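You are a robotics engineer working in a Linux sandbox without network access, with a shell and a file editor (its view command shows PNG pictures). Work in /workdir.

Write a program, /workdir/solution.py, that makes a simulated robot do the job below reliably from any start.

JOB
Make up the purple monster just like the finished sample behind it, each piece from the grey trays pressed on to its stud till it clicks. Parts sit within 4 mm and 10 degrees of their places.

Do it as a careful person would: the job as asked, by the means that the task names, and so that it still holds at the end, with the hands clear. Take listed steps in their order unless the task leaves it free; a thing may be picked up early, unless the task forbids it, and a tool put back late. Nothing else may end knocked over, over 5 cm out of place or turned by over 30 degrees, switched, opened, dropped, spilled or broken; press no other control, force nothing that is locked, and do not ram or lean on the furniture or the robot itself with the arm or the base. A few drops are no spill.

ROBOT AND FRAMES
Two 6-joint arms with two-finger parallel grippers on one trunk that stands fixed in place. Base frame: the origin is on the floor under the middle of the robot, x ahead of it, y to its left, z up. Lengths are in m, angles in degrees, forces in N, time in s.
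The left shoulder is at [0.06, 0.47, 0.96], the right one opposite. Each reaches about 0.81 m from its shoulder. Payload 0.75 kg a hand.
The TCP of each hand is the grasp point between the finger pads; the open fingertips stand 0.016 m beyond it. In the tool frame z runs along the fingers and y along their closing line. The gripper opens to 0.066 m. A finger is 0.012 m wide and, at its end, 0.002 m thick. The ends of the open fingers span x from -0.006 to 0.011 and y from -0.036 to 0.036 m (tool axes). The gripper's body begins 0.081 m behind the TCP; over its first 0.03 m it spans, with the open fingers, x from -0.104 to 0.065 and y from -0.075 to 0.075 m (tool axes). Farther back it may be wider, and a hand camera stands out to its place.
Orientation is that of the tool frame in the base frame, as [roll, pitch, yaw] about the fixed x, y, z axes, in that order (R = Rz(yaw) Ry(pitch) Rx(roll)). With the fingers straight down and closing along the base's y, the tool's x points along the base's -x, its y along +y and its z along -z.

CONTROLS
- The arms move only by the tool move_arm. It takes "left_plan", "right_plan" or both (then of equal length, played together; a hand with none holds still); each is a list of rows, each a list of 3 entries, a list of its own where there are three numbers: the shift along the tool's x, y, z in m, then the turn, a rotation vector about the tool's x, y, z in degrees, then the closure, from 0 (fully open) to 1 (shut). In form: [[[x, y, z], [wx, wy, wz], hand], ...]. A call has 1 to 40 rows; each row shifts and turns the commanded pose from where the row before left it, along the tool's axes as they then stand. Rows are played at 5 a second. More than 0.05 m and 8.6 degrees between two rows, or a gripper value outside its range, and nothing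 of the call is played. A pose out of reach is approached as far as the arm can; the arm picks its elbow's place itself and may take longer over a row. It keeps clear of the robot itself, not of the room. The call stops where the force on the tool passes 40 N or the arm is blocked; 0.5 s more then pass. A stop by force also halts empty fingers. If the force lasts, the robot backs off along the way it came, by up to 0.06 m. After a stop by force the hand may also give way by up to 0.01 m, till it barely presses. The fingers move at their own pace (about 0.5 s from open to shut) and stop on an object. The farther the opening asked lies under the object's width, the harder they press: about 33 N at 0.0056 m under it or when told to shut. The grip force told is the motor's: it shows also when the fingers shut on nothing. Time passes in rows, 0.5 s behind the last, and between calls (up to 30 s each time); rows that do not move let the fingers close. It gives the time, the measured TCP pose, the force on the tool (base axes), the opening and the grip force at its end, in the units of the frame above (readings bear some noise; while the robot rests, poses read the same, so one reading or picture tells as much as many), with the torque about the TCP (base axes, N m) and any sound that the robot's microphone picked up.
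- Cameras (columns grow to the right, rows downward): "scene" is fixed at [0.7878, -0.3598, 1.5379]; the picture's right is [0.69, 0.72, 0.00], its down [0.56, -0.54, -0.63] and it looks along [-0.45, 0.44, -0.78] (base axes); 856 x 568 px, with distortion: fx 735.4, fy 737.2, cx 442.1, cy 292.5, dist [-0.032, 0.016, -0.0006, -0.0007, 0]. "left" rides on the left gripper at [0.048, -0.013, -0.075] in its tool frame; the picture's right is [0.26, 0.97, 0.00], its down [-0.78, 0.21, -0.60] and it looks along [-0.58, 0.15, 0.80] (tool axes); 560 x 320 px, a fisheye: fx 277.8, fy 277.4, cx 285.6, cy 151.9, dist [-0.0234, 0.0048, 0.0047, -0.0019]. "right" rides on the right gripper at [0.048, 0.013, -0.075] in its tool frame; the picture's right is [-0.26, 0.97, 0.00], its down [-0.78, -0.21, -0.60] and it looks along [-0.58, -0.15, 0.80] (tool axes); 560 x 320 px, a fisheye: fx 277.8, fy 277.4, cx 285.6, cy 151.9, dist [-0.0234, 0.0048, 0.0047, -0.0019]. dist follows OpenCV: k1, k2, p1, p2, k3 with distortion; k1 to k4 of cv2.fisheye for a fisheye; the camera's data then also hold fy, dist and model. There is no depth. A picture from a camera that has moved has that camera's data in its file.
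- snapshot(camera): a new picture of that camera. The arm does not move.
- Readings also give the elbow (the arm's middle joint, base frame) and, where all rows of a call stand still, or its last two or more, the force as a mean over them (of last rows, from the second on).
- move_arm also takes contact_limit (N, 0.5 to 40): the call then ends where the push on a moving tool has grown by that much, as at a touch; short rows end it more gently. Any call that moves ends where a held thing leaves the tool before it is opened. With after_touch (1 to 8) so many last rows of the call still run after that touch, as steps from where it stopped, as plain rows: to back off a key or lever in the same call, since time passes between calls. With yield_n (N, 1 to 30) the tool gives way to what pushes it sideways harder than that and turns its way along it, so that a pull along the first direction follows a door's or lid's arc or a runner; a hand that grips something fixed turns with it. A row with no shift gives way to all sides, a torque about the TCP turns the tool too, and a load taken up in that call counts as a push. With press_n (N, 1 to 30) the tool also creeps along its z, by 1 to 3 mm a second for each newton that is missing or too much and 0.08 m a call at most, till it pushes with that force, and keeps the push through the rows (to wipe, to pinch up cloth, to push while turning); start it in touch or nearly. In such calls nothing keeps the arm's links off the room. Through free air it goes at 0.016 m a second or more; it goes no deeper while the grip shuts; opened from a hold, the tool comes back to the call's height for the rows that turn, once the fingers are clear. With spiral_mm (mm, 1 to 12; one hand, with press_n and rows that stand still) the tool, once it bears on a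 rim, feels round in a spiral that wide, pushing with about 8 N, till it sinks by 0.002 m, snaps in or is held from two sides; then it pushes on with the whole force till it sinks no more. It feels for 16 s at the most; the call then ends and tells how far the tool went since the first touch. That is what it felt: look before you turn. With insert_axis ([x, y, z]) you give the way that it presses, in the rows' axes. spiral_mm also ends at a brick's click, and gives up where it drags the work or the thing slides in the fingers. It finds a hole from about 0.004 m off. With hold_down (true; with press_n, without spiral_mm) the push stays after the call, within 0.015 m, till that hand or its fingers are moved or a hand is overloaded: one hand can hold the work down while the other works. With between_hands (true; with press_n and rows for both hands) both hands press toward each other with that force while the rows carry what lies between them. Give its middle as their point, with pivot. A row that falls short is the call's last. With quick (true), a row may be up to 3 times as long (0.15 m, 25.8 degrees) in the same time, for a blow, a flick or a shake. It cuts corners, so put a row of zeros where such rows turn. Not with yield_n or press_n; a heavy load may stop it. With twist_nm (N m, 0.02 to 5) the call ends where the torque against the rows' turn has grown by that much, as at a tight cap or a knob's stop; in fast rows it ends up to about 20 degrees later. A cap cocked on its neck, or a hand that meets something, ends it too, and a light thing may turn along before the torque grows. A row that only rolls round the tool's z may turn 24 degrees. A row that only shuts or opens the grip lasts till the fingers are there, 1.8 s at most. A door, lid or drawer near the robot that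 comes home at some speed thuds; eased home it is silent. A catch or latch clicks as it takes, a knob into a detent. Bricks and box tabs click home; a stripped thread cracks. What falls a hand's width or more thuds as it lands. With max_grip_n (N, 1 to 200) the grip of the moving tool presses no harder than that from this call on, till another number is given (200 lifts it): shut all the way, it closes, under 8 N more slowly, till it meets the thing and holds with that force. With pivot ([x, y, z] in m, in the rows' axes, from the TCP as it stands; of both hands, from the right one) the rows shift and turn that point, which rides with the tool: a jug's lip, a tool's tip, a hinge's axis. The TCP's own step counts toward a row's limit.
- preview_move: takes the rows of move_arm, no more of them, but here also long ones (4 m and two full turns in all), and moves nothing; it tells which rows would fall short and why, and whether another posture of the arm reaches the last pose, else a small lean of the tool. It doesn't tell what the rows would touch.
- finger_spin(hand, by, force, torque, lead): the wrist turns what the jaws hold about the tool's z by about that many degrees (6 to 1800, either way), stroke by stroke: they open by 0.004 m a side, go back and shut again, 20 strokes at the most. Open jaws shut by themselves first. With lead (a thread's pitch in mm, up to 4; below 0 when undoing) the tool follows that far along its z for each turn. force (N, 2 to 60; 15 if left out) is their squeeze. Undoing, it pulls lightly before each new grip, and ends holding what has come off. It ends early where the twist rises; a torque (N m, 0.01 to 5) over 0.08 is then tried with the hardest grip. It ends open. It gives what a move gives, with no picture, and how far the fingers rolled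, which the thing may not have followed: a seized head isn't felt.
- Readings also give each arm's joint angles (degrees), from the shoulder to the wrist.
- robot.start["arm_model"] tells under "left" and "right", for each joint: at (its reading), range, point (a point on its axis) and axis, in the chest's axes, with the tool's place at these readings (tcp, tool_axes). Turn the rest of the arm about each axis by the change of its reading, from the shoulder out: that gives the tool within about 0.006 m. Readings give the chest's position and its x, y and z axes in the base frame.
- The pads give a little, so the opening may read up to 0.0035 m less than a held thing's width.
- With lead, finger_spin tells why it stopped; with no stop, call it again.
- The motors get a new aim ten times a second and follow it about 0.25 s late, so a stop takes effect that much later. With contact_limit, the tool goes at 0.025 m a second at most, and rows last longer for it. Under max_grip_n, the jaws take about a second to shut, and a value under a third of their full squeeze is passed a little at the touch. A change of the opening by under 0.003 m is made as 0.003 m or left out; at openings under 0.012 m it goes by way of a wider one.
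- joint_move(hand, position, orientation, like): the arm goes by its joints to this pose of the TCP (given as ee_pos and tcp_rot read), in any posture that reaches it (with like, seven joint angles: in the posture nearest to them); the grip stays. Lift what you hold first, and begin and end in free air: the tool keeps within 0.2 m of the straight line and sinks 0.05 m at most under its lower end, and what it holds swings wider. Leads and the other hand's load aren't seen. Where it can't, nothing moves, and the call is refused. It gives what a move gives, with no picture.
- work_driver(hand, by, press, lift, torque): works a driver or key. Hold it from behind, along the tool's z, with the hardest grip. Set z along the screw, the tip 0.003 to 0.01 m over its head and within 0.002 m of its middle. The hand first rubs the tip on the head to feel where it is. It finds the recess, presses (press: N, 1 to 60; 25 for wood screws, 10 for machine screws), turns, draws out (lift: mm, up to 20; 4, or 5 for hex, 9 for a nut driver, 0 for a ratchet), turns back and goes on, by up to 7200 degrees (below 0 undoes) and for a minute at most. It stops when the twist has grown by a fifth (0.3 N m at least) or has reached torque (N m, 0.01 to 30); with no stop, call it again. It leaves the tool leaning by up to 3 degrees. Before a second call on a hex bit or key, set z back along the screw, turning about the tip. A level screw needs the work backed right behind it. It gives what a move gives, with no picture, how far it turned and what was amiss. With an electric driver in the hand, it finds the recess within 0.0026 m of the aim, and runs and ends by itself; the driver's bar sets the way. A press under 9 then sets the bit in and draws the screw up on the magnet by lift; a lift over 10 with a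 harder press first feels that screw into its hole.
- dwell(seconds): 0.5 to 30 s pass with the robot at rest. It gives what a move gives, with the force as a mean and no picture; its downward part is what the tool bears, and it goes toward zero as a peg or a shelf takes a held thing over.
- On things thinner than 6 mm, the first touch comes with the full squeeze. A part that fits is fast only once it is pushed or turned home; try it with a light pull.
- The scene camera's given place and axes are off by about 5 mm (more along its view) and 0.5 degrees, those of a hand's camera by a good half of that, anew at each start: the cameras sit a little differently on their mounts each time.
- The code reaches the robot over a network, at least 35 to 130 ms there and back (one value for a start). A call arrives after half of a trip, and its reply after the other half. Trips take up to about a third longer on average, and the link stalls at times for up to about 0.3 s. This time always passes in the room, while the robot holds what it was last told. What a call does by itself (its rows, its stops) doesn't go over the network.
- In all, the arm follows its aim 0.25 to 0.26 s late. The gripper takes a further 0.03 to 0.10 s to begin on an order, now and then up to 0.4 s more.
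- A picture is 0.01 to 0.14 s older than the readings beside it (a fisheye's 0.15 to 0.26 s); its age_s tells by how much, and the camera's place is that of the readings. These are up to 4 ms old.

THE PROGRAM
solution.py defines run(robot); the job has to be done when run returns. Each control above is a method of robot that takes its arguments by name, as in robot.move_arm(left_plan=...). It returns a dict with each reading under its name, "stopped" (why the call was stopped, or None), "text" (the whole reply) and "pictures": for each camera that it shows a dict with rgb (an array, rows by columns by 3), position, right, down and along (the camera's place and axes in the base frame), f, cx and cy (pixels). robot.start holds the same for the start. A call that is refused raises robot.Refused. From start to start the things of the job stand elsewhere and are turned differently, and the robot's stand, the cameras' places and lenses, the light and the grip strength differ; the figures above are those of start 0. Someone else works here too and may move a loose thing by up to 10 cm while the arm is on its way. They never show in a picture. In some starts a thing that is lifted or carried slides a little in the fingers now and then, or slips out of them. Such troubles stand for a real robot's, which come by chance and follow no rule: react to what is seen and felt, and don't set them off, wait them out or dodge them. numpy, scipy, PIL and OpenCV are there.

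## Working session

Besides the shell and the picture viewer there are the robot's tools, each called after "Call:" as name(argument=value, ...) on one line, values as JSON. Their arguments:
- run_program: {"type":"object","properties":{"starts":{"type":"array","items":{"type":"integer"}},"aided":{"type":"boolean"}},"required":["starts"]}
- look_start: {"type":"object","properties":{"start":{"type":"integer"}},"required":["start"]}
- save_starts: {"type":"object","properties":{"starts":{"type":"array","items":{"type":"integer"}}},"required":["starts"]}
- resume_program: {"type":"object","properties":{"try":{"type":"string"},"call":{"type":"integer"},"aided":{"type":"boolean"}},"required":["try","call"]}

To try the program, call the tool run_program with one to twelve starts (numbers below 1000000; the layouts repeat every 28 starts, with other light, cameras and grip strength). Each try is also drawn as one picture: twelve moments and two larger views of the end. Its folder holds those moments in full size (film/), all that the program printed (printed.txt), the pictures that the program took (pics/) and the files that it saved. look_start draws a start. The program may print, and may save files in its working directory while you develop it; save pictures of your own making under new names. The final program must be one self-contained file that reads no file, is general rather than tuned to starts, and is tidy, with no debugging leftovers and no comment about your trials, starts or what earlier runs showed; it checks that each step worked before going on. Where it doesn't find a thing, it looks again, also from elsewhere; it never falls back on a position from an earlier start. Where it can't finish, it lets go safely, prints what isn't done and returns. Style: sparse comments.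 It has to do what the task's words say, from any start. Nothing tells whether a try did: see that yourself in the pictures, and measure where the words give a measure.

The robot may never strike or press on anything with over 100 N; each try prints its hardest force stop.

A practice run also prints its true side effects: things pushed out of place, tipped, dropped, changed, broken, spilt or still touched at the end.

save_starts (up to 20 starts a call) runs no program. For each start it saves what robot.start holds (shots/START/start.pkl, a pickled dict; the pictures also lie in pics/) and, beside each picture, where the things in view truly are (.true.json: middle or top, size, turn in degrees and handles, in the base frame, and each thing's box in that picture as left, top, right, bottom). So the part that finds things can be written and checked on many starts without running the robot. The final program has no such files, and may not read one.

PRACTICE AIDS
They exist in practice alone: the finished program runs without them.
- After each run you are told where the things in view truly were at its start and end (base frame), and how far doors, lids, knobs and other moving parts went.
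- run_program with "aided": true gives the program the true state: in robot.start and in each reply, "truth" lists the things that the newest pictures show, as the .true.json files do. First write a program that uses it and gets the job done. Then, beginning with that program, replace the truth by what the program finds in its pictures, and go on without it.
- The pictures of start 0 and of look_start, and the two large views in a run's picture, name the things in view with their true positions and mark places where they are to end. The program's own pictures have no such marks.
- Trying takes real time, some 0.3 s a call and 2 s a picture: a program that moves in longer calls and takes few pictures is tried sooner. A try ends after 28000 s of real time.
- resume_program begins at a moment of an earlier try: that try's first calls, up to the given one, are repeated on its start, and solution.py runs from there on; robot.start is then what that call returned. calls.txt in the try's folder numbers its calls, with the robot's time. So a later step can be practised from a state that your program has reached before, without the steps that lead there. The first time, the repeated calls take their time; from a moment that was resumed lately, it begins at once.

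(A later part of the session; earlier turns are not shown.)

View /workdir/tmp/ends58.png

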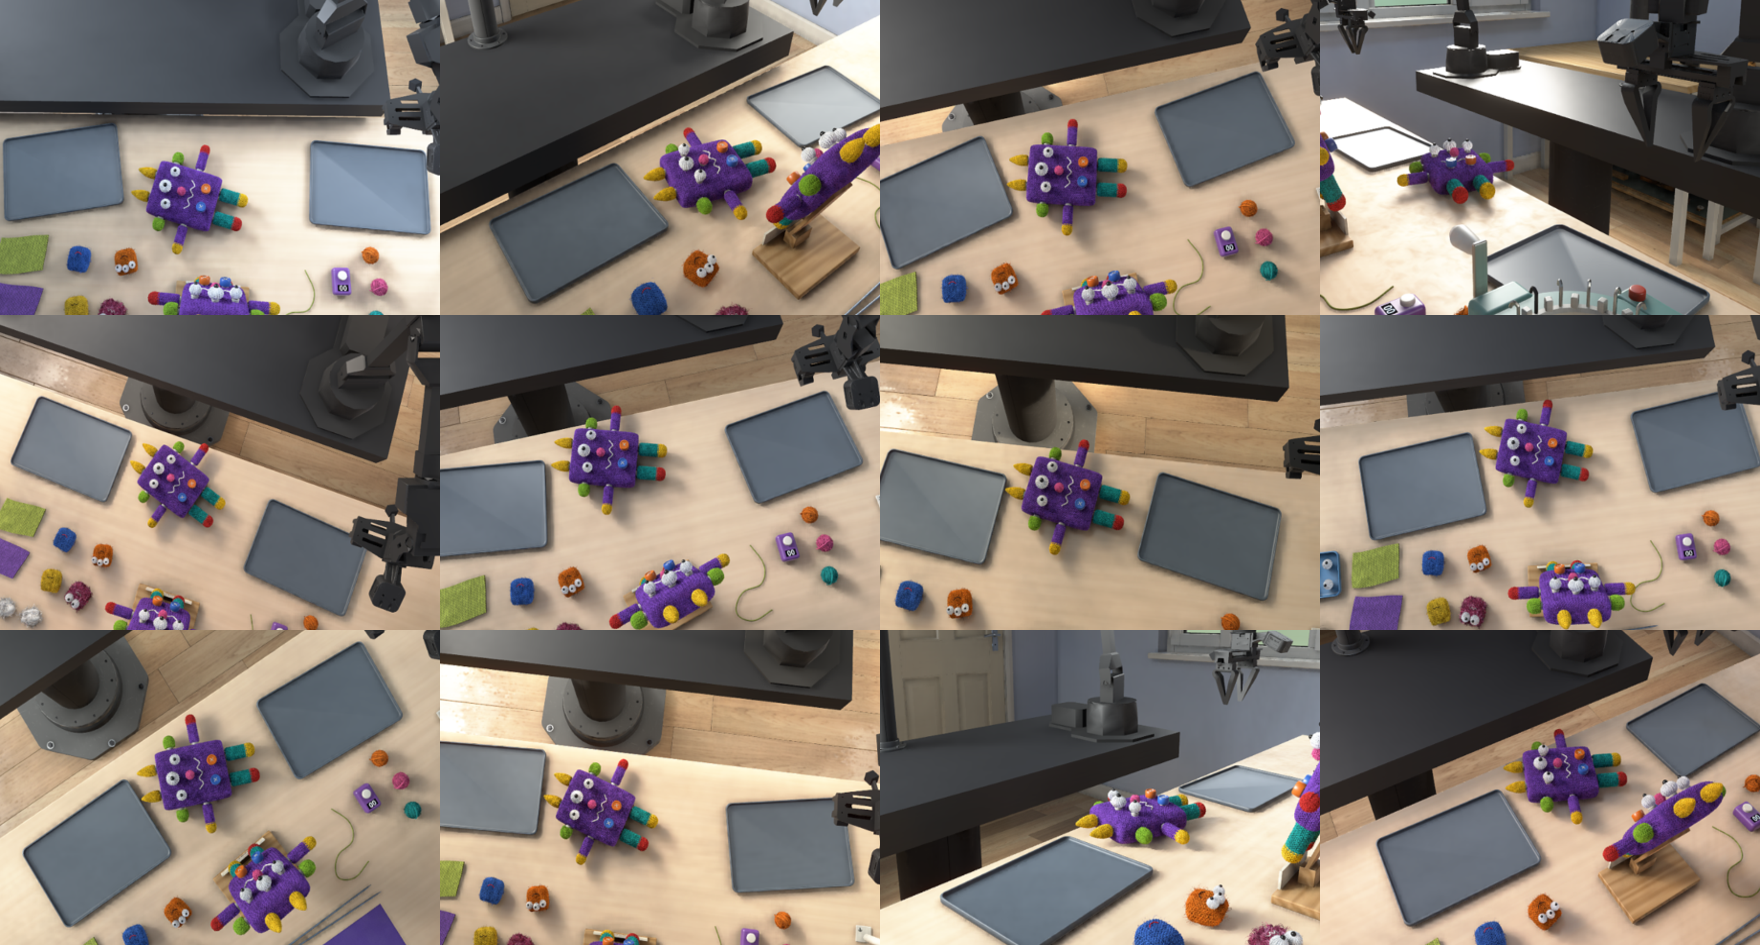

